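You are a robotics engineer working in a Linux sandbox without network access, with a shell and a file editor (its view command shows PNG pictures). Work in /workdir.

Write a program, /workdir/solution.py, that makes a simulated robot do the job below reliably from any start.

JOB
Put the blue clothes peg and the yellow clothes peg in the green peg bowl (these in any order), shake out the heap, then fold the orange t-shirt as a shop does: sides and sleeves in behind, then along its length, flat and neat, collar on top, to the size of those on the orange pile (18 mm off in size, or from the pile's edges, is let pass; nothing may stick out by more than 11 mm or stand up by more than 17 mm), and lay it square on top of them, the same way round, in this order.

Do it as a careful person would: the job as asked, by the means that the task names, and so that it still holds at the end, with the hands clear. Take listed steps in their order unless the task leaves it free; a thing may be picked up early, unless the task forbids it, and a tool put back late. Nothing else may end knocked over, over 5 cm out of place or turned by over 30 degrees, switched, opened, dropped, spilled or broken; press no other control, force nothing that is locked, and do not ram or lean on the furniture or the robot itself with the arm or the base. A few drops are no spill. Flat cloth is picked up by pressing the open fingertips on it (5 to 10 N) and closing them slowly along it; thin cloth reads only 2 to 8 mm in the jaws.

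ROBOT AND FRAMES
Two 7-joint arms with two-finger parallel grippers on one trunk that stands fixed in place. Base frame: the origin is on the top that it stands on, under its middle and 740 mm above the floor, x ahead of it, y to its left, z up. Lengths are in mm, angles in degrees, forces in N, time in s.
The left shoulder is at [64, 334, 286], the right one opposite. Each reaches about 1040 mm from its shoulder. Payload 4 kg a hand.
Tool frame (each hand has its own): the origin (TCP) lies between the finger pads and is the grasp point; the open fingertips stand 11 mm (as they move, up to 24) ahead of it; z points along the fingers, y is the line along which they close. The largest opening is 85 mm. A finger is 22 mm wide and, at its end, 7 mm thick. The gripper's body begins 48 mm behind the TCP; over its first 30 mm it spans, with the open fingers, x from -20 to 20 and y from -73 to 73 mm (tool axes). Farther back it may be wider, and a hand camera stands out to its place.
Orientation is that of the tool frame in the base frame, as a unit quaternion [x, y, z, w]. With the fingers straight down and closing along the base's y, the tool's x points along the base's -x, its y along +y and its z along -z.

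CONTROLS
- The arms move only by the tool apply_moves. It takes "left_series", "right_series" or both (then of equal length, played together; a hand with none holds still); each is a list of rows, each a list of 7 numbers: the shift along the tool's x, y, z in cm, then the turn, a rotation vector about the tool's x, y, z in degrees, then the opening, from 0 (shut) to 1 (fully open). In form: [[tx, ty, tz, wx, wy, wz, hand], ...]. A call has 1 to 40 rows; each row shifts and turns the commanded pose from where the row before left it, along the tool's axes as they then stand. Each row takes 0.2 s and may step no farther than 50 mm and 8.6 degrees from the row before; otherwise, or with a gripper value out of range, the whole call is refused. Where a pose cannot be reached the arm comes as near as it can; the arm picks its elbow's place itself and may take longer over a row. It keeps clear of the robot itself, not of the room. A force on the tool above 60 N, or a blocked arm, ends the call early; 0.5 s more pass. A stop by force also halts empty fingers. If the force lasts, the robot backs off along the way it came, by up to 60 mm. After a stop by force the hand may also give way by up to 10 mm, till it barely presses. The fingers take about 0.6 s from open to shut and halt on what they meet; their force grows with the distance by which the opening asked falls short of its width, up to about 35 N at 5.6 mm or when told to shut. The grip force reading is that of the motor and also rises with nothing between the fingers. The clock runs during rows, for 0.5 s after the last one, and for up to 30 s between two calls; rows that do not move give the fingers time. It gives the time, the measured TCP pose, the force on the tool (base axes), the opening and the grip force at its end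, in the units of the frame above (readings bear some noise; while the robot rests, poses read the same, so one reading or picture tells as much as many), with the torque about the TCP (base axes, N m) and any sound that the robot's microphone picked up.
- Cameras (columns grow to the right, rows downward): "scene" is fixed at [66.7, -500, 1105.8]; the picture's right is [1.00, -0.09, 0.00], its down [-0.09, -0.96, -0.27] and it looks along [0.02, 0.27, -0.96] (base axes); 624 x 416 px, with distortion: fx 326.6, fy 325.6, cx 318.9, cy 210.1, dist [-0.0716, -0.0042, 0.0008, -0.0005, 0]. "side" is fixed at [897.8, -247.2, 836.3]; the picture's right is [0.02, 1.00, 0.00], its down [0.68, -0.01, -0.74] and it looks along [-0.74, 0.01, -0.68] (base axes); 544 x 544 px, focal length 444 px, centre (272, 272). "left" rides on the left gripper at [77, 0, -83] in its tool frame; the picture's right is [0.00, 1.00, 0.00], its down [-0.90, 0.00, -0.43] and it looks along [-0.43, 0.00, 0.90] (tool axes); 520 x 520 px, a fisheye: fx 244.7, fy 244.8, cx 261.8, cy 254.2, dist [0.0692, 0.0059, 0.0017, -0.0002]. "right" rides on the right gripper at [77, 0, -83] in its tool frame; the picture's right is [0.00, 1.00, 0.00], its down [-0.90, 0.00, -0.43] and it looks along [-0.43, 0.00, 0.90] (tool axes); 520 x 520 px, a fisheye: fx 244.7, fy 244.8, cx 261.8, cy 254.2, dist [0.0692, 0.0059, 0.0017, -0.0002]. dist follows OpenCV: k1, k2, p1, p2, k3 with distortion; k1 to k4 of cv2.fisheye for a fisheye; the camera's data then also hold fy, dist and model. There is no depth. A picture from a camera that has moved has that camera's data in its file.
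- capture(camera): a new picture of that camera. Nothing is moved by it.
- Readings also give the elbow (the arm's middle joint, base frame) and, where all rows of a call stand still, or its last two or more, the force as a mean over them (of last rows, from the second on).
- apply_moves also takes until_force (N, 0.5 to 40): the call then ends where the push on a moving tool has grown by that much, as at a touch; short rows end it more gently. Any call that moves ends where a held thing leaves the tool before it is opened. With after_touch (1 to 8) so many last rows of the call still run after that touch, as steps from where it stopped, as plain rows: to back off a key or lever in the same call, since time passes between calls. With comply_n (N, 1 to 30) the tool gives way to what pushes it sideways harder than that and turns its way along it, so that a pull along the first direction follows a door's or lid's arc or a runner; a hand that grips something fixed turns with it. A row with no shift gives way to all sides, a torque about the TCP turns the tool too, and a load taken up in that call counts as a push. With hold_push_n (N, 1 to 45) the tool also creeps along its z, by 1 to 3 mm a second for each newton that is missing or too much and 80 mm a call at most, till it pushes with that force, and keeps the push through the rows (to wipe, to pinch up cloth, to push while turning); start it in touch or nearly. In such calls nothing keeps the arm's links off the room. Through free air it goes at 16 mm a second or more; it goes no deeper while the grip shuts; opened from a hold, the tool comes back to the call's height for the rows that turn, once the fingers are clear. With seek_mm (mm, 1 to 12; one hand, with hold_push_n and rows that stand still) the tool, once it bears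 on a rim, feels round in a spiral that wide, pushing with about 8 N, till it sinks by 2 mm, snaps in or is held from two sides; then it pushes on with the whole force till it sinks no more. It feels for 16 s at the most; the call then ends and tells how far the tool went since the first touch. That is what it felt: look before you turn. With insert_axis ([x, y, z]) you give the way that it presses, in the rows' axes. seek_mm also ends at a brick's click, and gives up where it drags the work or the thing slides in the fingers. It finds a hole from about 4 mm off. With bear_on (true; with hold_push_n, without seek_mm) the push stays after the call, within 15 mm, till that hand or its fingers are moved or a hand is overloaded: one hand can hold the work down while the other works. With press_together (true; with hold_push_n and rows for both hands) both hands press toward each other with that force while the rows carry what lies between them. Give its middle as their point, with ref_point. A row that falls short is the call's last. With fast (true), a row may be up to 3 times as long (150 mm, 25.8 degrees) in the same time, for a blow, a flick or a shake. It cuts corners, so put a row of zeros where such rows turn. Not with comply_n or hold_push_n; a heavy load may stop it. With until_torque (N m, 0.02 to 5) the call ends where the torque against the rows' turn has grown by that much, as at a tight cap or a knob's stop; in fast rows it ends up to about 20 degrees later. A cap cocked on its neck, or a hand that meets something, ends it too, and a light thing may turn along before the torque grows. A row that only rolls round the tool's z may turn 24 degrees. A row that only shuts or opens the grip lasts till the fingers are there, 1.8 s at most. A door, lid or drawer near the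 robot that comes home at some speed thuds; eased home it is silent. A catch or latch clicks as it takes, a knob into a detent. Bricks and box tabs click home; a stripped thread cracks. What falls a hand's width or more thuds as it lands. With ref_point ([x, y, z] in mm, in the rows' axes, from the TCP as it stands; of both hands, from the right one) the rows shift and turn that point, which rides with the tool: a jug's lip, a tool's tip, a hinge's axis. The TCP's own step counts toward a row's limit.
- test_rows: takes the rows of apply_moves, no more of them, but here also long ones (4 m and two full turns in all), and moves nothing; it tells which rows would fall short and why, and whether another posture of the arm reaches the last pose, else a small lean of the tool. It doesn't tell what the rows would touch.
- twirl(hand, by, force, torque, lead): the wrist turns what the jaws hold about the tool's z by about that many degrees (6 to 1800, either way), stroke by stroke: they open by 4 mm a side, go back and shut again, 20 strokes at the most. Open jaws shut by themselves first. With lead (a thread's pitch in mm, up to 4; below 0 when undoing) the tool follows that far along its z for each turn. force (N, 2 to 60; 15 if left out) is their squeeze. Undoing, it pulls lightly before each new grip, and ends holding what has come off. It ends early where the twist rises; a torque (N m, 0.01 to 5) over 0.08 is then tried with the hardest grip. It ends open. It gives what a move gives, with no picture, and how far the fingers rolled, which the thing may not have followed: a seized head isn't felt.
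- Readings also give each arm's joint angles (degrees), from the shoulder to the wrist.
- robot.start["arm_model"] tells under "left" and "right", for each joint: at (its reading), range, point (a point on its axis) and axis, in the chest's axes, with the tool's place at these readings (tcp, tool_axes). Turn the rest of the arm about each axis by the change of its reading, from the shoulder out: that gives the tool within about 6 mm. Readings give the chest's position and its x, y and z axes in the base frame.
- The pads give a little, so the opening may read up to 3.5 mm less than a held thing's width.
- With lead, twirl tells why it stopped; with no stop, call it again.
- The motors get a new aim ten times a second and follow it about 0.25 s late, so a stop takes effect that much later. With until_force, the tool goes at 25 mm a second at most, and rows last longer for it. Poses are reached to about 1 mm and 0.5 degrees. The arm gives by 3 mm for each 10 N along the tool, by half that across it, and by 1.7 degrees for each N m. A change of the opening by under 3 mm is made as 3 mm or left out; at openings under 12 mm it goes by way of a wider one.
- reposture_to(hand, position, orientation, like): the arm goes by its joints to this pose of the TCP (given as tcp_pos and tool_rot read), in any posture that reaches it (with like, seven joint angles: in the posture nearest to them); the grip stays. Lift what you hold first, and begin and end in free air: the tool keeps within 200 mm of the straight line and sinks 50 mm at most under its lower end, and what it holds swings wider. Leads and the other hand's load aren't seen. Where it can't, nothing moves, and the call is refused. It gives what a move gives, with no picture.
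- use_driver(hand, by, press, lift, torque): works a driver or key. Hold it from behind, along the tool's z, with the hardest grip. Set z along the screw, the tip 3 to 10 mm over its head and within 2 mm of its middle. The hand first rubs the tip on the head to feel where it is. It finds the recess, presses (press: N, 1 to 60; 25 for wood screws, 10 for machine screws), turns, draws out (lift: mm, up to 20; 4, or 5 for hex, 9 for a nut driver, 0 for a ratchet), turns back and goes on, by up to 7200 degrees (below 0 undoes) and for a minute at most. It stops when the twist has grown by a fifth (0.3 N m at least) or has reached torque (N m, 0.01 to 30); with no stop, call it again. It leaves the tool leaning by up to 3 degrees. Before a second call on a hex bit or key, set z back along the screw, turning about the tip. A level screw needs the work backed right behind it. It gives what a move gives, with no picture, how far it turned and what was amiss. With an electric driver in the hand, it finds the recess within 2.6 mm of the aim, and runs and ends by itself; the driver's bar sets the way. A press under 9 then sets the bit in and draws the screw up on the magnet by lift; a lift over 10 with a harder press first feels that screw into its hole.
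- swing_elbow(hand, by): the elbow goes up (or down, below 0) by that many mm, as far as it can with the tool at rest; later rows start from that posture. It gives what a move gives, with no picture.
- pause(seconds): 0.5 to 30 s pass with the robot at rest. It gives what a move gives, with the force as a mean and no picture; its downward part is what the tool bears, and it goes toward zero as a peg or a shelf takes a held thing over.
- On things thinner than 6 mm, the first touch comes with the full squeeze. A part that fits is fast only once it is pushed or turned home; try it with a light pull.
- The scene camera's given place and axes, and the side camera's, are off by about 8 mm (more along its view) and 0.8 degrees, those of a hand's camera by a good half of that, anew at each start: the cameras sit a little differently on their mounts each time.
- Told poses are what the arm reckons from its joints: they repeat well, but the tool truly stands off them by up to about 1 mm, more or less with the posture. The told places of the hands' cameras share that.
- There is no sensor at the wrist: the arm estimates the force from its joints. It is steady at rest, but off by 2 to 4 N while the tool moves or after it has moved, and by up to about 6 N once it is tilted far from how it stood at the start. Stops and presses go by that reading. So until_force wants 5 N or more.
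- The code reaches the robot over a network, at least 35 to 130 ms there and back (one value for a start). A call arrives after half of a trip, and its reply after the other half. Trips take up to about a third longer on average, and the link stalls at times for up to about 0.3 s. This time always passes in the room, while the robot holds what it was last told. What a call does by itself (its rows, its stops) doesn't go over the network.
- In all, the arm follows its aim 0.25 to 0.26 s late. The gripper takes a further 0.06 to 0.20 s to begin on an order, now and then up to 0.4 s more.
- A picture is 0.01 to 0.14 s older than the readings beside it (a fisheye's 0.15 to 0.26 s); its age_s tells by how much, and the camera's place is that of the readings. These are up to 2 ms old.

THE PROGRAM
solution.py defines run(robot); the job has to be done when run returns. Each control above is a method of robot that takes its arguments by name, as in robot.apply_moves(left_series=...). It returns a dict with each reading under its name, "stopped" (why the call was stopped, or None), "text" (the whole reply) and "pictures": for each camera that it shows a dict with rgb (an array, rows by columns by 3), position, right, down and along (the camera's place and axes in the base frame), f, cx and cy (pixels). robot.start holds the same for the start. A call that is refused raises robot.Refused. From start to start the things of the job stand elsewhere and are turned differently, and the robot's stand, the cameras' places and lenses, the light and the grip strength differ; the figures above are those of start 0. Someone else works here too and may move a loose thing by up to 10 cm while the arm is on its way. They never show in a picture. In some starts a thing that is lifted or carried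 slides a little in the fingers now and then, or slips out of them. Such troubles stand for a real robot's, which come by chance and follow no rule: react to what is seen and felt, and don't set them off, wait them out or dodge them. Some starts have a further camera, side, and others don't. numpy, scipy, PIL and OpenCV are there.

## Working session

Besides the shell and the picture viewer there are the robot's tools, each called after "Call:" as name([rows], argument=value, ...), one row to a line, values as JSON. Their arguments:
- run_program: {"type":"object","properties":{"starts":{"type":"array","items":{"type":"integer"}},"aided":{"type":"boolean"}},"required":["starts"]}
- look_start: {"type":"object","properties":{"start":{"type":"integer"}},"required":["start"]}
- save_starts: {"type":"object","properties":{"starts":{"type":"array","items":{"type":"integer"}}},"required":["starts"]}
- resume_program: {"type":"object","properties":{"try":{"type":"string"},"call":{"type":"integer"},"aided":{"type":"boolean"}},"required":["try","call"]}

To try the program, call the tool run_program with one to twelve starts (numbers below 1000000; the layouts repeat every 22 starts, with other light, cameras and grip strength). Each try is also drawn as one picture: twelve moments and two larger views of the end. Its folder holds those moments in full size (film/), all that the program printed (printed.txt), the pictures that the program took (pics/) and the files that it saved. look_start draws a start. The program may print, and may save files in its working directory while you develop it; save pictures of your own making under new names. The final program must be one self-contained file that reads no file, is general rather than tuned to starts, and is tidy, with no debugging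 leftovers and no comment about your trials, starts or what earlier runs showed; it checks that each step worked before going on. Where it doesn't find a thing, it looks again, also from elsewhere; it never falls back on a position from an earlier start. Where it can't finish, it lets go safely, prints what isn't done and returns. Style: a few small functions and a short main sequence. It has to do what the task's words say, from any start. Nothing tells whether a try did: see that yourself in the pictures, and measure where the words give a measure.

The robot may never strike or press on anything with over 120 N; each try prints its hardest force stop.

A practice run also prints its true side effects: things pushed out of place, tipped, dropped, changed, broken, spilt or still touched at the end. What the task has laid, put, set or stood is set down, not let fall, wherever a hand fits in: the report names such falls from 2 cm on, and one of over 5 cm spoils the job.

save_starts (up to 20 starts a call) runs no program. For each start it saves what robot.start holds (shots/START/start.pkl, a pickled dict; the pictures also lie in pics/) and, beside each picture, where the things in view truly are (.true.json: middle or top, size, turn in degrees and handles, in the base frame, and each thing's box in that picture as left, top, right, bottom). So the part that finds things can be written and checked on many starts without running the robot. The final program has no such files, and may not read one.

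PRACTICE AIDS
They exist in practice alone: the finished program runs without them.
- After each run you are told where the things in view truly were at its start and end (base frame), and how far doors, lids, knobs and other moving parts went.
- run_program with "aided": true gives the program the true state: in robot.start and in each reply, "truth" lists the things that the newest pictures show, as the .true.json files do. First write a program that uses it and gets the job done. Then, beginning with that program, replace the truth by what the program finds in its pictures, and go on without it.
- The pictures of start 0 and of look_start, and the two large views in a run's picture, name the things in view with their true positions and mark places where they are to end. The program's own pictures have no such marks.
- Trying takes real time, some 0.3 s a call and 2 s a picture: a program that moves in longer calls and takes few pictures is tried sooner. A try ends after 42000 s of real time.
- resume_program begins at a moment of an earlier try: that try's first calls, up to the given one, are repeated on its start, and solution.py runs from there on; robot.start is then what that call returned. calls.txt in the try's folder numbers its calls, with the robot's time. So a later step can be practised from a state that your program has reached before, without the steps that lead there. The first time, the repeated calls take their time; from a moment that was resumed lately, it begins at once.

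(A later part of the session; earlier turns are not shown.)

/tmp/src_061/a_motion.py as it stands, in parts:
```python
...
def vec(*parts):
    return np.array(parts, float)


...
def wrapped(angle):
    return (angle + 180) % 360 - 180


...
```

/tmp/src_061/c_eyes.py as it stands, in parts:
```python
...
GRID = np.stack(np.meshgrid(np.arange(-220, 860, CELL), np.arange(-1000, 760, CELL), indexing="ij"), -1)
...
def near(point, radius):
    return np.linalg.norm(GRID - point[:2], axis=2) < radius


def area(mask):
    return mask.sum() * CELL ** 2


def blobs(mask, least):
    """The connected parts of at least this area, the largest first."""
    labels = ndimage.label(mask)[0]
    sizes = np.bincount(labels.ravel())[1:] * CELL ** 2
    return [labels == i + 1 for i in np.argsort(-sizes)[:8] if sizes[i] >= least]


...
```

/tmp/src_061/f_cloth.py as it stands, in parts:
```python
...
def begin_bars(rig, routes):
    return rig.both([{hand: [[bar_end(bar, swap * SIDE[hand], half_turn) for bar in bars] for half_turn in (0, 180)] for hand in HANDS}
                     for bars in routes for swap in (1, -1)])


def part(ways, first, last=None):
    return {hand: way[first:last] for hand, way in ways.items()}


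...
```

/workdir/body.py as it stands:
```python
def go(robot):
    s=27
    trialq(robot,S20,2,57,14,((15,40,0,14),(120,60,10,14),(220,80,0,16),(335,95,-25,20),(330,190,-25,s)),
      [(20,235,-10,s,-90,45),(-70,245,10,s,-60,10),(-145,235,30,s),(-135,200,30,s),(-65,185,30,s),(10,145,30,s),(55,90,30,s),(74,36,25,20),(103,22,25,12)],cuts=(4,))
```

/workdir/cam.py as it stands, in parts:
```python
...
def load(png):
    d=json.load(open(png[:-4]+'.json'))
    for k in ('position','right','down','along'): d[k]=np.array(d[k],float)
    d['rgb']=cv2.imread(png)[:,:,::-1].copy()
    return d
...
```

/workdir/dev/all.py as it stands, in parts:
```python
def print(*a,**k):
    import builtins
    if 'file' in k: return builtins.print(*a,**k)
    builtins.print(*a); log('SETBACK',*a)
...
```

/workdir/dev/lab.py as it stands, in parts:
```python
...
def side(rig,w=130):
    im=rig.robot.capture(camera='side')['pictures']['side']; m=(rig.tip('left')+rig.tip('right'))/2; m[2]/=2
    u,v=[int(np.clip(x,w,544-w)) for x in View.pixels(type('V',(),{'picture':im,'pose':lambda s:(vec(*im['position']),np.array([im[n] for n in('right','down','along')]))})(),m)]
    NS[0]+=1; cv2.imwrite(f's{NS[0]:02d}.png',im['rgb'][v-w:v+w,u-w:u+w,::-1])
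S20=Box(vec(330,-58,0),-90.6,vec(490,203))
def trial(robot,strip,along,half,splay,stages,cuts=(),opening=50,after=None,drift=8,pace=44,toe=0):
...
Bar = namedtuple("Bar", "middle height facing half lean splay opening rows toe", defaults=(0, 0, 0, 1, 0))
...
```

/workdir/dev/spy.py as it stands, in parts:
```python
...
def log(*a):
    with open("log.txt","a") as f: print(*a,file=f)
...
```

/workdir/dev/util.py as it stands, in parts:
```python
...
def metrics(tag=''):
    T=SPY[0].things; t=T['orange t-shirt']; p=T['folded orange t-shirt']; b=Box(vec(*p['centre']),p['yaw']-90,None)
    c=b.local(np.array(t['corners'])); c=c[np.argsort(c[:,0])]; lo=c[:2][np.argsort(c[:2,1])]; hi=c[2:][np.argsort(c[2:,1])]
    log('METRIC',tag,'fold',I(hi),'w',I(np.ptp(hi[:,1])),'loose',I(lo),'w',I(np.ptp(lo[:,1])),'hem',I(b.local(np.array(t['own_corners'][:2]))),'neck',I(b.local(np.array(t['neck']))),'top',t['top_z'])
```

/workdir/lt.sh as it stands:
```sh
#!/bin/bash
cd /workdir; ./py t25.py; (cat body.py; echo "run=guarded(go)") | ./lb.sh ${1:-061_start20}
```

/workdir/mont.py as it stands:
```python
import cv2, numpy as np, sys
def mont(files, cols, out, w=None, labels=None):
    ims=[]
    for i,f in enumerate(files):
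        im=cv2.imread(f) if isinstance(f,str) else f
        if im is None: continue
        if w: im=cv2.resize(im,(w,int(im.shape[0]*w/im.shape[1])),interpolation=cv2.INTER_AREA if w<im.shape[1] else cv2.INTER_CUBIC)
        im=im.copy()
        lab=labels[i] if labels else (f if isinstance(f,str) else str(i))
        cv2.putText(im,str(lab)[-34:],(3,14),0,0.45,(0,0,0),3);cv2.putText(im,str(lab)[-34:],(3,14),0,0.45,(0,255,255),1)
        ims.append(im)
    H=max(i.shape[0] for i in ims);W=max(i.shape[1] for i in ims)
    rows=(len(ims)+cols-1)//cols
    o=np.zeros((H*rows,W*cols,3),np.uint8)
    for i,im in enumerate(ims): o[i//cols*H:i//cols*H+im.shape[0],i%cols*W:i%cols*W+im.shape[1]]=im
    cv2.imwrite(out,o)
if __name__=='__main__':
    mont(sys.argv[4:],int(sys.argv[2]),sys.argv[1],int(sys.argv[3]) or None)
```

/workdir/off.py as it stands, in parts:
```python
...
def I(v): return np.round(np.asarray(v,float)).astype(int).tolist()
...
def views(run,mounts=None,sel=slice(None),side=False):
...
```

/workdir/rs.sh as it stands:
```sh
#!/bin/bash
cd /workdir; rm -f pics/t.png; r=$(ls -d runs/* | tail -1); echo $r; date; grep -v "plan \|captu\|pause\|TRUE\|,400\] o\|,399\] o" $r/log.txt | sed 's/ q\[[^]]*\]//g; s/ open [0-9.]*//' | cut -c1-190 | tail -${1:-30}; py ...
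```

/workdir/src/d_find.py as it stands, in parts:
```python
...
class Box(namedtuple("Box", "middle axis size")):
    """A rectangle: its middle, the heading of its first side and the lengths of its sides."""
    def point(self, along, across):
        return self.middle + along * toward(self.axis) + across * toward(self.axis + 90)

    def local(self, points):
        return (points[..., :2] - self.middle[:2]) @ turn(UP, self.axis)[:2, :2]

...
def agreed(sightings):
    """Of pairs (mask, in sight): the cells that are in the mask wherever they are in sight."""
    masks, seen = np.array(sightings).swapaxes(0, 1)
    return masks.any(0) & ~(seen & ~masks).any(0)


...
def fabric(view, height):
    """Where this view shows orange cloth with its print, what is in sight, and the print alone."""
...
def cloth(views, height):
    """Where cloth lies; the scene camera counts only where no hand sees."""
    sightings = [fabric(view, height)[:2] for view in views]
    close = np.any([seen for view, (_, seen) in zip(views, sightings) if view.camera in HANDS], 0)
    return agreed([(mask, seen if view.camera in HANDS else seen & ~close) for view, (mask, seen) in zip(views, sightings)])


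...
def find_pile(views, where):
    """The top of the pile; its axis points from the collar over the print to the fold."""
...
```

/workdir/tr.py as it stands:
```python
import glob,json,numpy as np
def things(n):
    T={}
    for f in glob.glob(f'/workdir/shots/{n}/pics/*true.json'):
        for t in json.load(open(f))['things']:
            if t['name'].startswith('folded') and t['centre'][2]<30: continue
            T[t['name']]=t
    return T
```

```bash
cd /workdir && cat off.py | head -70; cat dev/spy.py | head -60; for r in runs/06[0-9]* runs/07*; do echo -n "$(basename $r):$(ls $r/pics 2>/dev/null | wc -l) "; done
```

```text
import pickle,glob,time
for f in sorted(glob.glob('/workdir/src/*.py')): exec(open(f).read())
class Fake:
    Refused=KeyError
    def __init__(s,n=0): s.start=pickle.load(open(f'/workdir/shots/{n}/start.pkl','rb'))
def I(v): return np.round(np.asarray(v,float)).astype(int).tolist()
import cam, json, os
from mont import mont
def views(run,mounts=None,sel=slice(None),side=False):
    d=f'/workdir/runs/{run}'; n=int(run.split('start')[1])
    if mounts is None:
        mounts={c:np.zeros(6) for c in ('left','right','scene','side')}
        if os.path.exists(d+'/mounts.json'): mounts.update({k:np.array(v) for k,v in json.load(open(d+'/mounts.json')).items()})
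    rig=Rig(Fake(n%22)); caps=[json.loads(l) for l in open(d+'/caps.jsonl')]
    F=sorted(glob.glob(d+'/pics/*.png')); k=len(F)-len(caps); out=[]
    for i,f in list(enumerate(F))[sel]:
        c=f[:-4].split('_')[-1]
        if c=='side' and not side: continue
        if i>=k: rig.state=caps[i-k]
        v=View(cam.load(f),c,mounts,rig.body(c)); v.file=f; v.state=rig.state; out.append(v)
    return out
def px(p): return (int(round(GRID.shape[1]-1-(p[1]-GRID[0,0,1])/CELL)),int(round(GRID.shape[0]-1-(p[0]-GRID[0,0,0])/CELL)))
def poly(im,P,col=(0,255,0),closed=True): cv2.polylines(im,[np.array([px(p) for p in P])],closed,col,1,cv2.LINE_AA)
def edge(im,m,col=(255,255,0)): im[show(m&~ndimage.binary_erosion(m))]=col
def show(im):  # x up, y left
    return np.ascontiguousarray(im[::-1,::-1])
def rgbtop(v,z=0):
    c,s=v.top(z); return show((np.clip(np.exp(c)-4,0,255)*s[...,None]).astype(np.uint8)[...,::-1])
def grey(a,lo,hi): return show(cv2.cvtColor(np.clip((np.nan_to_num(a,nan=lo)-lo)/(hi-lo)*255,0,255).astype(np.uint8),cv2.COLOR_GRAY2BGR))
class Mock(Fake):
    """kinematics only"""
    def __init__(s,n=0):
        Fake.__init__(s,n); s.s={k:v for k,v in s.start.items() if k!='pictures'}; s.s['stopped']=None; s.rig=Rig(s); s.t=0
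    def put(s,h,q):
        p,R,_,_=s.rig.chain[h].place(q); s.s=dict(s.s); s.s[h+'_tcp_pos']=p[0].tolist(); s.s[h+'_tool_rot']=Rotation.from_matrix(R[0]).as_quat().tolist(); s.s[h+'_joint angles']=np.degrees(q[0]).tolist()
    def apply_moves(s,**k):
        for h in HANDS:
            if h+'_series' in k:
                s.rig.state=s.s; p,R,q=s.rig.pos(h),s.rig.rot(h),s.rig.joints(h)
                for r in k[h+'_series'][:2 if 'until_force' in k and len(k)>2 else None]:
                    p=p+R@vec(*r[:3])*10; R=R@Rotation.from_rotvec(np.radians(r[3:6])).as_matrix(); q,_=s.rig.chain[h].solve(q,p,R,5)
                s.put(h,q); s.s[h+'_opening']=max(r[6]*85,3); n=len(k[h+'_series'])
        s.t+=n*.2+.5; return s.s
    def reposture_to(s,hand,position,orientation,like): s.put(hand,np.radians([like])); s.t+=6; return s.s
    def swing_elbow(s,hand,by): print('(swing)',end=''); return s.s
    def pause(s,seconds): return s.s
def why(rig,hand,plan,others=None):
    ch=rig.chain[hand]
    if plan.posture is None: print('   no posture'); return
    q=plan.posture[None]; pos,rot=sampled(plan.way); out=[]
    for k in range(len(pos)):
        q,m=ch.solve(q,pos[k],rot[k],3); o=None if others is None else others[min(k,len(others)-1)]
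        out.append((rig.room(hand,q,o)[0][0] if m[0]<6 else -m[0]/20,k/8,m[0],rig.room(hand,q,None)[0][0],I(np.degrees(q[0])),I(pos[k]),I(100*rot[k][:,2])))
    w=min(out); print('   %s room %.2f at leg %.2f miss %.0f alone %.2f q%s p%s z%s'%(hand,*w))
_begin=Rig.begin
VERB=[0.5]
def begin_v(self,plans):
    for h,p in plans.items():
        if p.room<VERB[0]: why(self,h,p,plans[OTHER[h]].track if len(plans)>1 else self.standing(OTHER[h]))
    return _begin(self,plans)
Rig.begin=begin_v
def mock(n=0):
    rig=Rig(Mock(n)); rig.stand_aside('right'); rig.stand_aside('left'); return rig
def attempt_(name,f,*a):
    rig=a[0]; t=rig.robot.t; c=time.time(); print(name)
    try: f(*a); print('  ok sim %.1f cpu %.1f'%(rig.robot.t-t,time.time()-c))
    except Setback as e: print('  SETBACK',e)


MODEL={'left': {'at': [46.03, 36.11, 3.66, 42.81, -2.17, 101.08, 136.5], 'range': [[-175.0, 175.0], [-126.0, 126.0], [-175.0, 175.0], [2.0, 145.0], [-175.0, 175.0], [-117.0, 117.0], [-175.0, 175.0]], 'point': [[60.0, 330.0, -128.3], [63.9, 333.7, 0.0], [154.5, 248.9, 170.0], [236.3, 155.0, 339.7], [380.3, 9.6, 379.7], [455.6, -62.0, 400.2], [455.6, -62.2, 232.7]], 'axis': [[0.0, 0.0, -1.0], [0.7197, 0.6943, 0.0], [0.4092, -0.4241, 0.8079], [0.6824, 0.7301, 0.0376], [0.7118, -0.6753, 0.193], [0.6882, 0.7255, 0.0004], [0.0009, -0.0003, -1.0]], 'slides': [False, False, False, False, False, False, False], 'tcp': [455.8, -62.2, 90.7], 'tool_axes': [[-1.0, -0.0002, -0.0009], [-0.0002, 1.0, -0.0003], [0.0009, -0.0003, -1.0]]}, 'right': {'at': [-4.93, 27.28, 40.69, 75.53, -17.42, 83.31, -135.69], 'range': [[-175.0, 175.0], [-126.0, 126.0], [-175.0, 175.0], [2.0, 145.0], [-175.0, 175.0], [-117.0, 117.0], [-175.0, 175.0]], 'point': [[60.0, -330.0, -128.3], [59.5, -335.4, 0.0], [155.0, -350.0, 187.0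], [255.2, -353.8, 372.1], [407.3, -494.1, 346.4], [482.6, -567.6, 334.2], [482.8, -567.9, 166.8]], 'axis': [[0.0, 0.0, 1.0], [0.0859, 0.9963, 0.0], [-0.4566, 0.0394, -0.8888], [0.6425, 0.7057, -0.2988], [-0.71, 0.6948, 0.1144], [0.6993, 0.7148, -0.0014], [-0.0006, 0.0025, 1.0]], 'slides': [False, False, False, False, False, False, False], 'tcp': [482.9, -568.2, 24.7], 'tool_axes': [[-1.0, 0.0011, -0.0006], [0.0011, 1.0, -0.0025], [0.0006, -0.0025, -1.0]]}}
import time, json, traceback
def log(*a):
    with open("log.txt","a") as f: print(*a,file=f)
def I(v): return np.round(np.asarray(v,float)).astype(int).tolist()
class Spy:
    def __init__(s,robot):
        s.r=robot; s.start=dict(robot.start); s.start.setdefault('arm_model',MODEL); s.Refused=robot.Refused; s.t0=time.time(); s.n=0; s.last=s.start; s.things={}; s.note(s.start)
    def note(s,r,quiet=False):
        for t in r.get('truth') or []:
            if t['name']=='folded orange t-shirt' and t['centre'][2]<30: continue
            s.things[t['name']]=t
            if t['name']=='orange t-shirt':
                line=f"      T {I(t['own_corners'])} neck {I(t['neck'])} open {t['lies_open']} top {t['top_z']} C{I(np.array(t['corners'])[:,:2])}".replace(', ',',')
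                if line!=s.__dict__.get("line") and not quiet: log(line)
                s.line=line
    def __getattr__(s,name):
        def call(**kw):
            s.n+=1
            try: r=getattr(s.r,name)(**kw)
            except s.Refused as e: log(s.n,name,'REFUSED',e); raise
            if name=='test_rows': return r
            r={**{k:v for k,v in s.last.items() if k not in('truth','arm_model')},**r}; s.last=r
            hs=[h for h in HANDS if h+'_series' in kw or kw.get('hand')==h]
            log(f"{s.n} [{r['clock']:.0f}|{time.time()-s.t0:.0f}] {name[:5]} {kw.get('camera','')}",(r['stopped'] or '')[:90],*[f"{h[0].upper()}{I(r[h+'_tcp_pos'])} o{r[h+'_opening']} F{I(r[h+'_contact_force'])} q{I(r[h+'_joint angles'])}".replace(', ',',') for h in hs])
            s.note(r,name=="capture")
            with open('texts.txt','a') as f: print(s.n,name,[l for l in r.get('text','').split('\n') if not l.startswith(('left_','right_','chest','clock'))],file=f)
            if name=='capture':
                with open('caps.jsonl','a') as f: print(json.dumps({'n':s.n,'camera':kw['camera'],**{k:v for k,v in r.items() if k not in('pictures','text')}},default=lambda o:np.asarray(o).tolist()),file=f)
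            return r
        return call
_plan=Rig.plan
def plan_logged(self,hand,ways,*a,**k):
    t=time.process_time(); p=_plan(self,hand,ways,*a,**k)
    log('   plan',hand,'room %.2f'%p.room,'way',[i for i,w in enumerate(ways) if w is p.way],'of',len(ways),'cpu %.2f'%(time.process_time()-t)); return p
Rig.plan=plan_logged
SPY=[]
def begin(robot):
    spy=Spy(robot); rig=Rig(spy); SPY.append(spy)
    for h in HANDS:
        if rig.opening(h)<16: rig.asked[h]=0.
    return rig,spy
060_start17:0 061_start13:128 061_start14:230 061_start15:116 061_start18:134 061_start20:140 061_start23:146 062_start20:2 063_start20:20 064_start20:16 065_start20:10 066_start22:200 066_start24:326 066_start27:32 066_start29:218 066_start30:218 066_start37:262 069_start20:26 070_start20:2 071_start20:14 072_start20:14 073_start20:16 074_start20:14 075_start20:4 
```

```bash
cd /workdir && cat dev/util.py | cut -c1-260; cat dev/twice.py; cat t20.py
```

```text
def B(b): return None if b is None else f"{I(b.middle)} ax{b.axis:.1f} {I(b.size)}"
def logged(name,fmt=B):
    f=globals()[name]
    def g(*a,**k):
        r=f(*a,**k); log('   >',name,fmt(r)); return r
    globals()[name]=g
for _n in ('find_table','find_pile','find_bowl','find_peg'): logged(_n)
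def tell(spy):
    for k,t in spy.things.items():
        if 'yaw' in t: log('   TRUE',k,I(t['centre']),t['yaw'],t['tilt'])
def guarded(f):
    def run(robot):
        try: f(robot)
        except Exception: log(traceback.format_exc())
    return run
def keep(eyes):
    json.dump({k:v.tolist() for k,v in eyes.mounts.items()},open('mounts.json','w'))
    json.dump([eyes.table.middle.tolist(),eyes.table.axis,eyes.table.size.tolist()],open('table.json','w'))
NSHOT=[0]
def shot(views,mask=None,pts=(),text='',lines=()):
    acc=0;w=0
    for v in views:
        c,s=v.top(4); k=s[...,None]*(1 if v.camera in HANDS else 1e-3); acc=acc+(np.exp(c)-4)*k; w=w+k
    im=np.ascontiguousarray(np.clip(acc/(w+1e-9),0,255).astype(np.uint8)[::-1,::-1,::-1])
    px=lambda p:(int(round(GRID.shape[1]-1-(p[1]-GRID[0,0,1])/CELL)),int(round(GRID.shape[0]-1-(p[0]-GRID[0,0,0])/CELL)))
    if mask is not None: im[(mask&~ndimage.binary_erosion(mask))[::-1,::-1]]=(255,255,0)
    for P in lines: cv2.polylines(im,[np.array([px(p) for p in P])],True,(0,255,0),1,cv2.LINE_AA)
    for p in pts: cv2.circle(im,px(p),5,(255,0,0),2)
    t=SPY[0].things.get('orange t-shirt')
    if t:
        for p,l in zip(t['own_corners']+[t['neck']],'hHSsN'): u,v=px(p); cv2.putText(im,l,(u-5,v+5),0,.5,(0,0,0),2)
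        text+=f" open {t['lies_open']} top {t['top_z']:.0f}"
    im=im[110:480,150:830].copy(); NSHOT[0]+=1
    cv2.putText(im,f"{SPY[0].n}: {text}",(3,362),0,.6,(0,0,0),4);cv2.putText(im,f"{SPY[0].n}: {text}",(3,362),0,.6,(255,255,255),1)
    cv2.imwrite(f'v{NSHOT[0]:02d}.png',im)
    if mask is not None: np.savez_compressed(f'm{NSHOT[0]:02d}.npz',mask=mask,truth=json.dumps(t),n=SPY[0].n,text=text)
def pegs(rig,eyes):
    for c,o in (('blue',-13),('yellow',13)):
        for k in range(4):
            try:
                if stow_peg(rig,eyes,c,o): break
            except Setback as e:
                log('SETBACK',e); eyes.latest=eyes.look_round()
def old_eyes(rig):
    e=Eyes.__new__(Eyes); e.rig=rig; e.mounts={k:np.array(v) for k,v in MOUNTS.items()}
    e.table=Box(np.array(TABLE[0]),TABLE[1],np.array(TABLE[2])); e.top=e.table.holds(GRID,10); keep(e); return e
def corners(b): return [b.point(i*b.size[0]/2,j*b.size[1]/2) for i,j in((1,1),(1,-1),(-1,-1),(-1,1))]
def profile(rig,eyes,p,hand='right',az=90,dist=300,z=170):
    rig.one([[Step(at(at(p,0)-dist*toward(az),z),aim(az,-48,180),85)],[Step(at(at(p,0)-dist*toward(az),z-70),aim(az,-25,0),85)]][1:],[hand]); rig.wait(.5); eyes.snap(hand)
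_fs=find_shirt
def find_shirt(V,free):
    r=_fs(V,free)
    if r is not None:
        m,w=r; h=hem_heading(m); s=outline(m,-90 if h is None else h-180)
        log('SHIRT',h,B(s),'print',area(w),I(s.local(GRID[w].mean(0))) if w.any() else ''); shot(V,m,[],f'{LAST[0]} hem {h} {I(s.size)}',[corners(s)])
    return r
LAST=['']
def named(name):
    f=globals()[name]
    def g(*a,**k):
        log('STEP',name); LAST[0]=name[-7:]; return f(*a,**k)
    globals()[name]=g
for _n in ('by_a_corner','by_the_end','by_both_ends','by_the_sleeves','by_the_hem','tuck','lay_on_pile'): named(_n)
def side(rig):
    try: rig.robot.capture(camera='side')
    except Exception: pass
def close_shot(views,p,height,name,lines=()):
    g=np.stack(np.meshgrid(np.arange(170,-170,-.7)+p[0],np.arange(170,-170,-.7)+p[1],indexing='ij'),-1); ims=[]
    for v in views:
        if v.camera not in HANDS: continue
        c,r=v.pixels(np.dstack([g,np.full(g.shape[:2],height)])); im=np.ascontiguousarray(cv2.remap(v.rgb,c,r,cv2.INTER_CUBIC).clip(0,255).astype(np.uint8)[...,::-1])
        px=lambda q:(int((170+p[1]-q[1])/.7),int((170+p[0]-q[0])/.7))
        for P in lines: cv2.polylines(im,[np.array([px(q) for q in P])],True,(0,255,0),1,cv2.LINE_AA)
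        t=SPY[0].things.get('orange t-shirt')
        if t:
            for q in t['corners']: cv2.circle(im,px(q),3,(255,0,0),-1)
            for q,l in zip(t['own_corners']+[t['neck']],'hHSsN'): u,w=px(q); cv2.putText(im,l,(u-5,w+5),0,.5,(0,0,0),2)
            cv2.putText(im,f"top {t['top_z']}",(5,478),0,.6,(255,255,255),2)
        ims.append(im)
    cv2.imwrite(name+'.png',np.hstack(ims))
def true_pile(spy):
    t=spy.things.get('folded orange t-shirt')
    return [corners(Box(vec(*t['centre']),t['yaw']-90,vec(244,215)))] if t else []
def stepwise(rig,ways,cuts,pace):
    for a,b in zip(cuts,cuts[1:]):
        carry(rig,part(ways,a,b),pace); side(rig)
def resumed(robot):
    rig,spy=begin(robot); eyes=old_eyes(rig); b=BENCH
    pile=Box(vec(*b[3]),b[4],vec(*b[5]))
    return rig,spy,eyes,pile,Bench(eyes.top&~pile.holds(GRID,15),vec(*b[0]),b[1],b[2])
def metrics(tag=''):
    T=SPY[0].things; t=T['orange t-shirt']; p=T['folded orange t-shirt']; b=Box(vec(*p['centre']),p['yaw']-90,None)
    c=b.local(np.array(t['corners'])); c=c[np.argsort(c[:,0])]; lo=c[:2][np.argsort(c[:2,1])]; hi=c[2:][np.argsort(c[2:,1])]
    log('METRIC',tag,'fold',I(hi),'w',I(np.ptp(hi[:,1])),'loose',I(lo),'w',I(np.ptp(lo[:,1])),'hem',I(b.local(np.array(t['own_corners'][:2]))),'neck',I(b.local(np.array(t['neck']))),'top',t['top_z'])
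_cs=check_stack
NCHECK=[0]
def check_stack(rig,eyes,pile):
    NCHECK[0]+=1
    _cs(rig,eyes,pile)
    if NCHECK[0]<2: raise Setback('forced')
from off import *
from tr import things
import sys, off
VERB[0]=.15
def attempt_(name,f,*a):
    try: f(*a); print(name,end='; ')
    except Setback as e: print(name,'SETBACK',e)
def slide_board(rig,eyes,pile,goal):
    while (length:=abs(pile.local(goal.middle)[1]))>18:
        share = 0.6 if length > 280 else 1
        stage = Box(*[now + share * (then - now) for now, then in zip(pile, goal)])
        eyes.look_at(pile.middle); attempt_('push',push_board,rig,pile,stage,Box(pile.point(-82,200),0,vec(113,113))); pile=stage
    return pile
off.slide_board=slide_board
for n in map(int,sys.argv[1:]):
    r=Rig(Fake(n)); Z={c:np.zeros(6) for c in ('left','right','scene')}
    rig=mock(n); e=Eyes.__new__(Eyes); e.rig=rig; e.learn_table([View(r.state['pictures'][c],c,Z,r.body(c)) for c in Z]); e.snap=lambda c:None
    if n==14: e.top&=GRID[...,0]<415
    t=things(n)['folded orange t-shirt']; home=Box(at(t['centre'],48),t['yaw']-91,vec(230,206))
    print('\n==',n,I(home.middle),round(home.axis),end=' ')
    bench,pile=make_room(rig,e,home); print('far',bench.far,end=' ')
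    flat=Box(bench.point(215),bench.axis+180,vec(488,203))
    e.look_at(pile.middle)
    attempt_('lay',lay_on_pile,rig,flat,pile)
    slide_board(rig,e,pile,home)
```

```bash
cd /workdir && cat > t26.py <<'E'
from off import *
import sys,re
def groups(run,key):
    L=open(f'/workdir/runs/{run}/log.txt').read().split('\n'); caps=[]; out=[]; pile=None
    for l in L:
        m=re.match(r'(\d+) \[.*\] captu',l)
        if m: caps.append(int(m[1]))
        m=re.match(r'\s+> find_pile (\[.*?\]) ax(\S+) (\[.*\])',l)
        if m and json.loads(m[1])[2]<58: pile=Box(vec(*json.loads(m[1])),float(m[2]),vec(*json.loads(m[3])))
        if l.startswith(key): out.append((len(caps),pile,l))
    return out,len(caps)
if __name__=='__main__':
  for run in sys.argv[1:]:
    G,n=groups(run,'METRIC'); F=len(glob.glob(f'/workdir/runs/{run}/pics/*.png')); prev=-9
    for j,(k,pile,l) in enumerate(G):
        if j+1<len(G) and G[j+1][0]==k+3: continue
        if pile is None: b=json.load(open('/workdir/runs/061_start20/bench.json')); pile=Box(vec(326,311,48),-3.2,vec(230,206))
        V=views(run,sel=slice(F-n+k-3,F-n+k))
        stack=find_pile(V,near(pile.middle,250))
        print(run[:3],run[9:],l[7:].replace(', ',','))
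        if stack is None: print('    none'); continue
        m=blobs(cloth(V,stack.middle[2]-7)&near(pile.middle,250),0)[0]; P=pile.local(GRID[m]); S=np.abs(stack.local(GRID[m]))-stack.size/2
        w=agreed([fabric(v,stack.middle[2])[:0:-1] for v in V[:2]])&m; W=pile.local(GRID[w])
        print('    ext',I(P.min(0)),I(P.max(0)),'w',I(np.ptp(P,axis=0)),'sq',I(pile.local(stack.middle)),I(stack.size),'skew %.1f'%wrapped(stack.axis-pile.axis),'out',I(np.sort(S,0)[-10]),'z',I(stack.middle[2]),'print',area(w),I(W.mean(0)),I(np.percentile(W[:,1],[1,99])),'pile',I(pile.size))
E
./py t26.py 061_start{13,14,15,18,20,23} 063_start20 064_start20 065_start20 066_start{22,24,29,30} 069_start20 071_start20 072_start20 074_start20
```

```text
061 13  fold [[116,-105],[107,101]] w 206 loose [[-94,-115],[-113,87]] w 202 hem [[-99,-74],[-112,50]] neck [-109,-3] top 90.0
    ext [-125, -120] [125, 111] w [250, 231] sq [5, -3] [234, 224] skew 2.8 out [6, 3] z 75 print 3072.0 [33, 4] [-38, 49] pile [229, 210]
061 14  fold [[74,-556],[41,-125]] w 431 loose [[-289,-505],[-215,-168]] w 338 hem [[50,-143],[-194,-185]] neck [-16,-571] top 32.0
    ext [-119, -120] [118, 100] w [237, 220] sq [1, -9] [231, 210] skew 1.5 out [2, 3] z 49 print 3196.0 [34, -11] [-56, 34] pile [231, 207]
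061 14  fold [[116,-103],[113,95]] w 198 loose [[-105,-98],[-97,100]] w 197 hem [[-107,-70],[-111,36]] neck [-106,-7] top 89.0
    ext [-124, -113] [123, 106] w [247, 220] sq [4, -3] [235, 214] skew 1.1 out [6, 2] z 77 print 3108.0 [33, -5] [-46, 41] pile [231, 210]
061 18  fold [[102,-108],[118,99]] w 207 loose [[-124,-110],[-97,94]] w 204 hem [[-116,-112],[-87,68]] neck [-100,-3] top 94.0
    ext [-118, -122] [124, 112] w [242, 235] sq [5, -3] [234, 226] skew 0.1 out [4, 4] z 72 print 2544.0 [39, 0] [-49, 39] pile [230, 210]
061 20  fold [[108,-105],[109,98]] w 203 loose [[-130,-84],[-96,101]] w 184 hem [[-132,-72],[-101,36]] neck [-104,-19] top 87.0
    ext [-133, -120] [123, 110] w [256, 230] sq [3, -2] [237, 219] skew -3.9 out [10, 6] z 74 print 3388.0 [36, -6] [-51, 42] pile [231, 210]
061 23  fold [[117,-93],[111,101]] w 193 loose [[-87,-110],[-102,101]] w 211 hem [[-83,-97],[-99,28]] neck [-98,5] top 96.0
    ext [-119, -114] [125, 108] w [244, 222] sq [8, -2] [229, 215] skew 3.3 out [6, 2] z 82 print 2888.0 [35, 8] [-40, 52] pile [229, 208]
063 20  fold [[116,-102],[126,88]] w 190 loose [[-86,-119],[-91,105]] w 223 hem [[-79,-83],[-70,53]] neck [-79,-1] top 96.0
    ext [-107, -126] [127, 111] w [234, 236] sq [12, -4] [227, 224] skew 3.0 out [4, 5] z 77 print 3352.0 [36, -1] [-46, 47] pile [230, 206]
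064 20  fold [[122,-103],[121,95]] w 198 loose [[-105,-108],[-105,102]] w 210 hem [[-107,-52],[-107,73]] neck [-103,-8] top 84.0
    ext [-119, -125] [135, 111] w [254, 237] sq [12, -2] [240, 224] skew 4.0 out [5, 7] z 72 print 3620.0 [42, -1] [-46, 48] pile [230, 206]
065 20  fold [[119,-105],[121,91]] w 196 loose [[-90,-116],[-95,97]] w 213 hem [[-109,-38],[-105,41]] neck [-105,-9] top 87.0
    ext [-122, -115] [131, 107] w [253, 222] sq [9, -6] [236, 208] skew 4.9 out [6, 2] z 78 print 3496.0 [37, -1] [-44, 50] pile [230, 206]
066 24  fold [[110,-96],[115,99]] w 195 loose [[-117,-94],[-107,116]] w 210 hem [[-122,-56],[-114,85]] neck [-111,6] top 88.0
    ext [-124, -113] [126, 121] w [250, 234] sq [5, 5] [239, 222] skew 0.0 out [5, 5] z 74 print 3248.0 [38, 7] [-39, 51] pile [230, 211]
066 24  fold [[108,-108],[122,94]] w 202 loose [[-99,-110],[-116,107]] w 217 hem [[-100,-100],[-116,84]] neck [-115,35] top 98.0
    ext [-120, -114] [128, 126] w [248, 240] sq [6, 6] [230, 239] skew 90.4 out [5, 5] z 74 print 2392.0 [45, 48] [6, 88] pile [230, 210]
066 24  fold [[106,-91],[126,92]] w 183 loose [[-84,-134],[-84,124]] w 258 hem [[-108,-89],[-109,50]] neck [-112,16] top 91.0
    none
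066 24  fold [[111,-98],[129,96]] w 194 loose [[-108,-106],[-100,123]] w 229 hem [[-111,-56],[-108,91]] neck [-104,26] top 87.0
    ext [-120, -102] [130, 134] w [250, 236] sq [8, 11] [236, 224] skew -3.3 out [6, 6] z 76 print 3392.0 [41, 16] [-37, 58] pile [230, 211]
066 29  fold [[117,-91],[121,90]] w 181 loose [[-110,-110],[-107,115]] w 225 hem [[-116,-71],[-115,80]] neck [-111,8] top 89.0
    ext [-121, -111] [125, 117] w [247, 228] sq [5, 3] [238, 216] skew 0.7 out [5, 6] z 78 print 3260.0 [33, 3] [-26, 47] pile [229, 209]
066 29  fold [[114,-101],[122,101]] w 202 loose [[-110,-99],[-101,110]] w 209 hem [[-114,-48],[-107,81]] neck [-103,7] top 88.0
    ext [-114, -101] [126, 119] w [240, 220] sq [9, 8] [233, 212] skew -0.4 out [4, 3] z 81 print 3180.0 [35, 4] [-35, 47] pile [229, 209]
066 30  fold [[112,-97],[122,91]] w 188 loose [[-117,-104],[-105,111]] w 215 hem [[-121,-65],[-107,56]] neck [-114,11] top 87.0
    ext [-124, -110] [124, 126] w [247, 236] sq [3, 8] [237, 222] skew -0.5 out [6, 7] z 78 print 3444.0 [35, 6] [-41, 51] pile [229, 209]
066 30  fold [[109,-96],[121,101]] w 197 loose [[-97,-101],[-106,120]] w 221 hem [[-96,-73],[-111,97]] neck [-109,15] top 87.0
    ext [-120, -103] [123, 131] w [243, 234] sq [4, 11] [236, 223] skew -2.3 out [4, 6] z 76 print 3264.0 [34, 5] [-47, 47] pile [229, 209]
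069 20  fold [[212,-439],[200,-183]] w 256 loose [[1,-442],[22,-190]] w 252 hem [[4,-444],[24,-200]] neck [27,-316] top 49.0
    none
071 20  fold [[119,-104],[119,90]] w 194 loose [[-111,-103],[-113,87]] w 190 hem [[-110,-46],[-116,65]] neck [-107,-16] top 89.0
    ext [-122, -120] [131, 105] w [253, 225] sq [8, -4] [237, 216] skew 4.9 out [4, 4] z 78 print 3140.0 [39, -3] [-42, 48] pile [230, 206]
072 20  fold [[106,-106],[112,89]] w 195 loose [[-113,-110],[-110,121]] w 231 hem [[-119,-57],[-116,87]] neck [-114,-30] top 104.0
    ext [-129, -110] [125, 109] w [254, 218] sq [2, 2] [234, 210] skew 4.0 out [9, 6] z 77 print 2780.0 [37, -9] [-40, 41] pile [230, 206]
074 20  fold [[115,-95],[120,94]] w 189 loose [[-121,-96],[-111,104]] w 200 hem [[-123,-36],[-114,50]] neck [-105,-12] top 87.0
    ext [-124, -120] [125, 111] w [249, 231] sq [4, -2] [238, 222] skew 2.2 out [5, 5] z 73 print 3500.0 [37, -1] [-42, 50] pile [230, 206]
```

```bash
cd /workdir && for r in runs/0[4-7]*; do f=$r/solution.py; [ -f $f ] && (tail -4 $f | grep -o "after=[a-z_]*" | grep -v None | sed "s|^|$r |"); done; ls dev; grep -l "def squeeze\|def square\|def nudge\|def iron\|def smooth\|def tidy" runs/*/solution.py dev/*.py | head; cat t25.py; cat lb.sh
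```

```text
all.py
cur.py
e1.py
e10.py
e11.py
e12.py
e13.py
e14.py
e15.py
e16.py
e17.py
e18.py
e19.py
e2.py
e20.py
e21.py
e22.py
e23.py
e3.py
e4.py
e5.py
e6.py
e7.py
e8.py
e9.py
kin.py
lab.py
lay.py
lib0.py
model.py
spy.py
twice.py
util.py
runs/037_start0/solution.py
runs/037_start1/solution.py
runs/037_start14/solution.py
runs/037_start4/solution.py
runs/037_start5/solution.py
runs/037_start7/solution.py
runs/038_start0/solution.py
runs/038_start1/solution.py
runs/038_start2/solution.py
runs/038_start3/solution.py
exec(open('/workdir/off.py').read()); exec(open('/workdir/dev/lab.py').read()); exec(open('/workdir/body.py').read())
b=json.load(open('runs/061_start20/bench.json')); pile=Box(vec(*b[3]),b[4],vec(*b[5]))
VERB[0]=0.1
def resumed(r): return r,None,None,pile,None
def pinch(rig,w):
    for h in w: print(h,[I(np.degrees(np.arcsin(s.rot[:2,2]))) for s in w[h][3:-3]])
    raise Setback('fine')
attempt_('',go,mock(20))
#!/bin/bash
# lb.sh RUN < body
cd /workdir; (cat dev/lab.py; cat) > dev/cur.py; ./mx.sh cur $1
```

```bash
cd /workdir && python3 mont.py pics/t.png 5 280 runs/065_start20/end1.png runs/064_start20/end1.png runs/074_start20/end1.png runs/071_start20/end1.png $(for r in 061_start13 061_start14 061_start18 066_start24 066_start29 066_start30; do ls runs/$r/end*.png | sort -V | tail -1; done)
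```

```text
(no output)
```

View /workdir/pics/t.png

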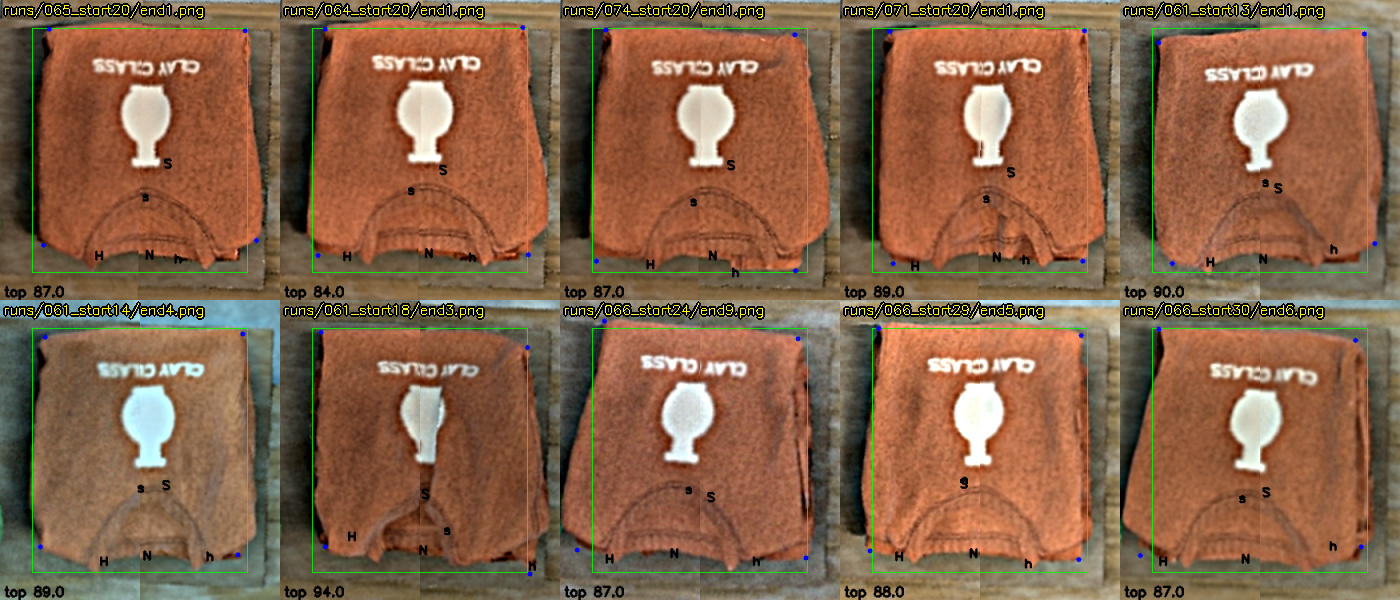

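```bash
cd /workdir && cat >> dev/lab.py <<'E'
def squeeze(rig,pile,along=-62,half=117,z=-4,opening=55,splay=0):
    bar=Bar(pile.point(along,0),pile.middle[2]+z,pile.axis+1.4,half+38,0,splay,opening)
    ways=begin_bars(rig,[[bar._replace(height=200),bar._replace(height=110),bar._replace(rows=3),bar._replace(half=half,rows=5),bar._replace(half=half,rows=2),bar._replace(half=half+20,rows=3),bar._replace(height=200)]])
    rig.go(part(ways,0,4)); side(rig); metrics('held'); rig.go(part(ways,4))
E
cat > body.py <<'E'
def go(robot):
    s=22
    trial(robot,S20,4,54,12,[(-150,250,30,s,55),(-140,200,30,s,55),(-65,190,30,s,55),(10,150,30,s,55),(55,95,30,s,55),(74,36,25,18,56),(102,22,25,12,57)],after=squeeze)
E
./lt.sh
```

```text
   left room -0.08 at leg 0.88 miss 0 alone 2.64 q[67, 31, -3, 109, 22, 38, -86] p[272, -61, 103] z[21, 0, -98]
   right room -0.08 at leg 0.88 miss 0 alone 3.54 q[27, 37, -11, 98, -1, 56, -36] p[388, -63, 103] z[-21, 0, -98]
left [[12, 0], [22, 0], [15, -15], [-18, -22], [-24, -22], [-28, -22], [-28, -22], [-28, -22], [-28, -22], [-24, -18], [-24, -12]]
right [[-12, 0], [-22, 0], [-15, 15], [-18, 22], [-28, 22], [-28, 22], [-28, 22], [-28, 22], [-28, 22], [-24, 18], [-24, 19]]
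  SETBACK fine
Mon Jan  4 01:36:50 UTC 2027
```

Call:
resume_program(try="061_start20", call=211, aided=true)

```text
start 20: the program ran to its end; ended at 460 s after 30 calls; force stops 0; side effects: pile board was pushed out of place; picture: runs/076_start20/film.png
truly, at the start (base frame, mm): blue clothes peg middle [361.0, -34.0, 20.0], turned 77.0 degrees; green peg bowl middle [241.0, -32.0, 32.0], turned 89.0 degrees; yellow clothes peg middle [421.0, -35.0, 20.0], turned 101.0 degrees; orange t-shirt middle [77.0, -725.0, 35.0], its own corners (two of the hem, then the upper outer ends) [[157.0, -722.0, 2.0], [82.0, -749.0, 2.0], [50.0, -628.0, 1.0], [144.0, -791.0, 3.0]], the middle of its top edge [-21.0, -684.0, 2.0], 18% lying open; folded orange t-shirt middle [323.0, -226.0, 43.0], turned 90.0 degrees; folded orange t-shirt middle [317.0, -232.0, 22.0], turned 88.0 degrees; shirt board middle [319.0, -159.0, 6.0], turned 89.0 degrees
truly, at the end (base frame, mm): blue clothes peg middle [221.0, 469.0, 28.0], turned 96.0 degrees; green peg bowl middle [233.0, 470.0, 32.0], turned 97.0 degrees; yellow clothes peg middle [244.0, 473.0, 28.0], turned 100.0 degrees; orange t-shirt middle [335.0, 308.0, 66.0], its own corners (two of the hem, then the upper outer ends) [[206.0, 262.0, 64.0], [218.0, 356.0, 68.0], [308.0, 285.0, 73.0], [278.0, 311.0, 63.0]], the middle of its top edge [219.0, 304.0, 62.0], 28% lying open; folded orange t-shirt middle [326.0, 312.0, 43.0], turned 90.0 degrees; folded orange t-shirt middle [320.0, 306.0, 22.0], turned 88.0 degrees; shirt board middle [321.0, 380.0, 6.0], turned 89.0 degrees
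```

```bash
cd /workdir && ./rs.sh 14 3; ./py t26.py $(ls runs|tail -1)
```

```text
runs/076_start20
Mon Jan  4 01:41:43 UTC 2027
14 [427|212] apply   L[280,430,401] o50.0 F[0,-2,2]
RELIEF [66, 72, 74, 82, 92] [92, 72]
METRIC  fold [[110, -102], [122, 91]] w 193 loose [[-118, -102], [-95, 103]] w 205 hem [[-121, -49], [-107, 45]] neck [-107, -7] top 91.0
19 [439|221] repos   R[266,158,220] o50.0 F[0,0,1]
20 [440|222] apply   R[266,158,220] o54.7 F[0,0,0]
21 [444|224] apply   L[264,468,220] o56.0 F[-1,0,2]
22 [447|241] apply   L[264,436,63] o56.0 F[0,1,1] R[266,196,63] o54.7 F[0,-1,-1]
      T [[206,262,62],[218,357,67],[308,285,71],[278,311,61]] neck [219,304,60] top 89.0 C[[444,219],[447,405],[230,415],[211,210]]
METRIC held fold [[118, -94], [121, 92]] w 186 loose [[-115, -103], [-96, 102]] w 205 hem [[-120, -51], [-108, 44]] neck [-106, -9] top 89.0
24 [450|255] apply   L[263,468,220] o56.0 F[-2,0,1] R[266,158,220] o54.7 F[1,0,1]
      T [[206,262,64],[218,356,68],[308,285,73],[278,311,63]] neck [219,304,62] top 91.0 C[[438,212],[447,405],[230,414],[211,209]]
25 [455|258] apply   R[291,104,401] o54.7 F[0,1,-2]
RELIEF [64, 72, 76, 82, 98] [-100, 84]
METRIC  fold [[112, -100], [121, 93]] w 193 loose [[-115, -103], [-96, 102]] w 205 hem [[-120, -50], [-108, 44]] neck [-107, -8] top 91.0
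076 20  fold [[110,-102],[122,91]] w 193 loose [[-118,-102],[-95,103]] w 205 hem [[-121,-49],[-107,45]] neck [-107,-7] top 91.0
    ext [-125, -120] [127, 107] w [251, 227] sq [6, -4] [238, 215] skew 2.9 out [5, 5] z 75 print 3580.0 [37, -1] [-44, 49] pile [230, 206]
076 20  fold [[112,-100],[121,93]] w 193 loose [[-115,-103],[-96,102]] w 205 hem [[-120,-50],[-108,44]] neck [-107,-8] top 91.0
    ext [-125, -117] [127, 108] w [251, 225] sq [6, -3] [237, 214] skew 2.7 out [6, 5] z 76 print 3548.0 [37, 0] [-44, 50] pile [230, 206]
```

View /workdir/pics/t.png

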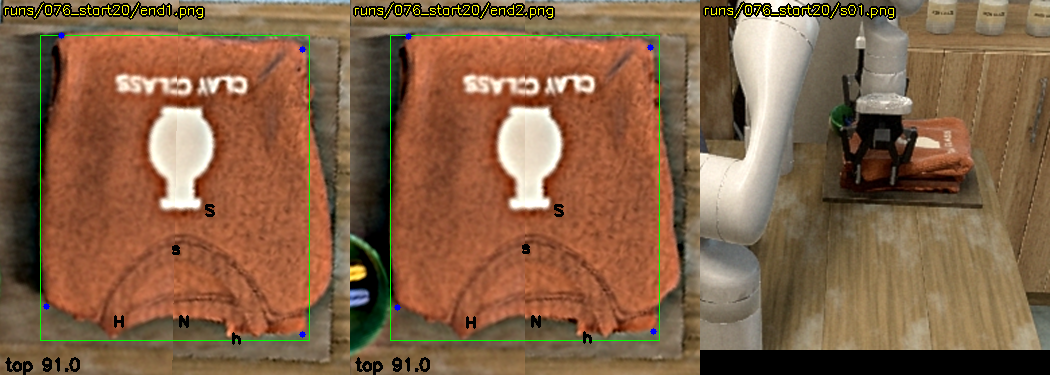

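```bash
cd /workdir && cat > body.py <<'E'
def go(robot):
    s=16
    trial(robot,S20,4,54,12,[(-150,250,30,s,55),(-140,200,30,s,55),(-65,190,30,s,55),(10,150,30,s,55),(55,95,30,s,55),(74,36,25,14,56),(102,22,25,12,57)],after=lambda r,p:squeeze(r,p,-58,104,10,45))
E
./lt.sh | tail -1
```

```text
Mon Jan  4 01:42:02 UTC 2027
```

Call:
resume_program(try="061_start20", call=211, aided=true)

```text
start 20: the program ran to its end; ended at 443 s after 29 calls; force stops 0; side effects: pile board was pushed out of place; picture: runs/077_start20/film.png
truly, at the start (base frame, mm): blue clothes peg middle [361.0, -34.0, 20.0], turned 77.0 degrees; green peg bowl middle [241.0, -32.0, 32.0], turned 89.0 degrees; yellow clothes peg middle [421.0, -35.0, 20.0], turned 101.0 degrees; orange t-shirt middle [77.0, -725.0, 35.0], its own corners (two of the hem, then the upper outer ends) [[157.0, -722.0, 2.0], [82.0, -749.0, 2.0], [50.0, -628.0, 1.0], [144.0, -791.0, 3.0]], the middle of its top edge [-21.0, -684.0, 2.0], 18% lying open; folded orange t-shirt middle [323.0, -226.0, 43.0], turned 90.0 degrees; folded orange t-shirt middle [317.0, -232.0, 22.0], turned 88.0 degrees; shirt board middle [319.0, -159.0, 6.0], turned 89.0 degrees
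truly, at the end (base frame, mm): blue clothes peg middle [228.0, 505.0, 28.0], turned 90.0 degrees; green peg bowl middle [240.0, 505.0, 32.0], turned 91.0 degrees; yellow clothes peg middle [251.0, 506.0, 27.0], turned 94.0 degrees; orange t-shirt middle [332.0, 307.0, 66.0], its own corners (two of the hem, then the upper outer ends) [[205.0, 264.0, 64.0], [215.0, 359.0, 68.0], [301.0, 286.0, 72.0], [278.0, 317.0, 64.0]], the middle of its top edge [217.0, 304.0, 61.0], 28% lying open; folded orange t-shirt middle [326.0, 312.0, 43.0], turned 91.0 degrees; folded orange t-shirt middle [320.0, 306.0, 22.0], turned 88.0 degrees; shirt board middle [321.0, 380.0, 6.0], turned 89.0 degrees
```

```bash
cd /workdir && ./rs.sh 0 3; grep RELIEF runs/$(ls runs|tail -1)/log.txt; ./py t26.py $(ls runs|tail -1)
```

```text
runs/077_start20
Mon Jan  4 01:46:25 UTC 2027
RELIEF [66, 72, 74, 80, 90] [92, 72]
RELIEF [64, 72, 76, 82, 91] [-100, -90]
077 20  fold [[108,-101],[120,92]] w 193 loose [[-120,-91],[-92,110]] w 201 hem [[-122,-48],[-110,49]] neck [-109,-7] top 87.0
    ext [-127, -120] [125, 106] w [252, 226] sq [4, -4] [239, 218] skew 2.7 out [7, 4] z 74 print 3564.0 [35, -1] [-46, 48] pile [230, 206]
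077 20  fold [[107,-102],[120,92]] w 194 loose [[-119,-90],[-96,104]] w 194 hem [[-122,-46],[-110,49]] neck [-109,-6] top 87.0
    ext [-129, -116] [124, 107] w [253, 222] sq [4, -2] [238, 213] skew 2.1 out [7, 4] z 74 print 3500.0 [35, -1] [-46, 48] pile [230, 206]
```

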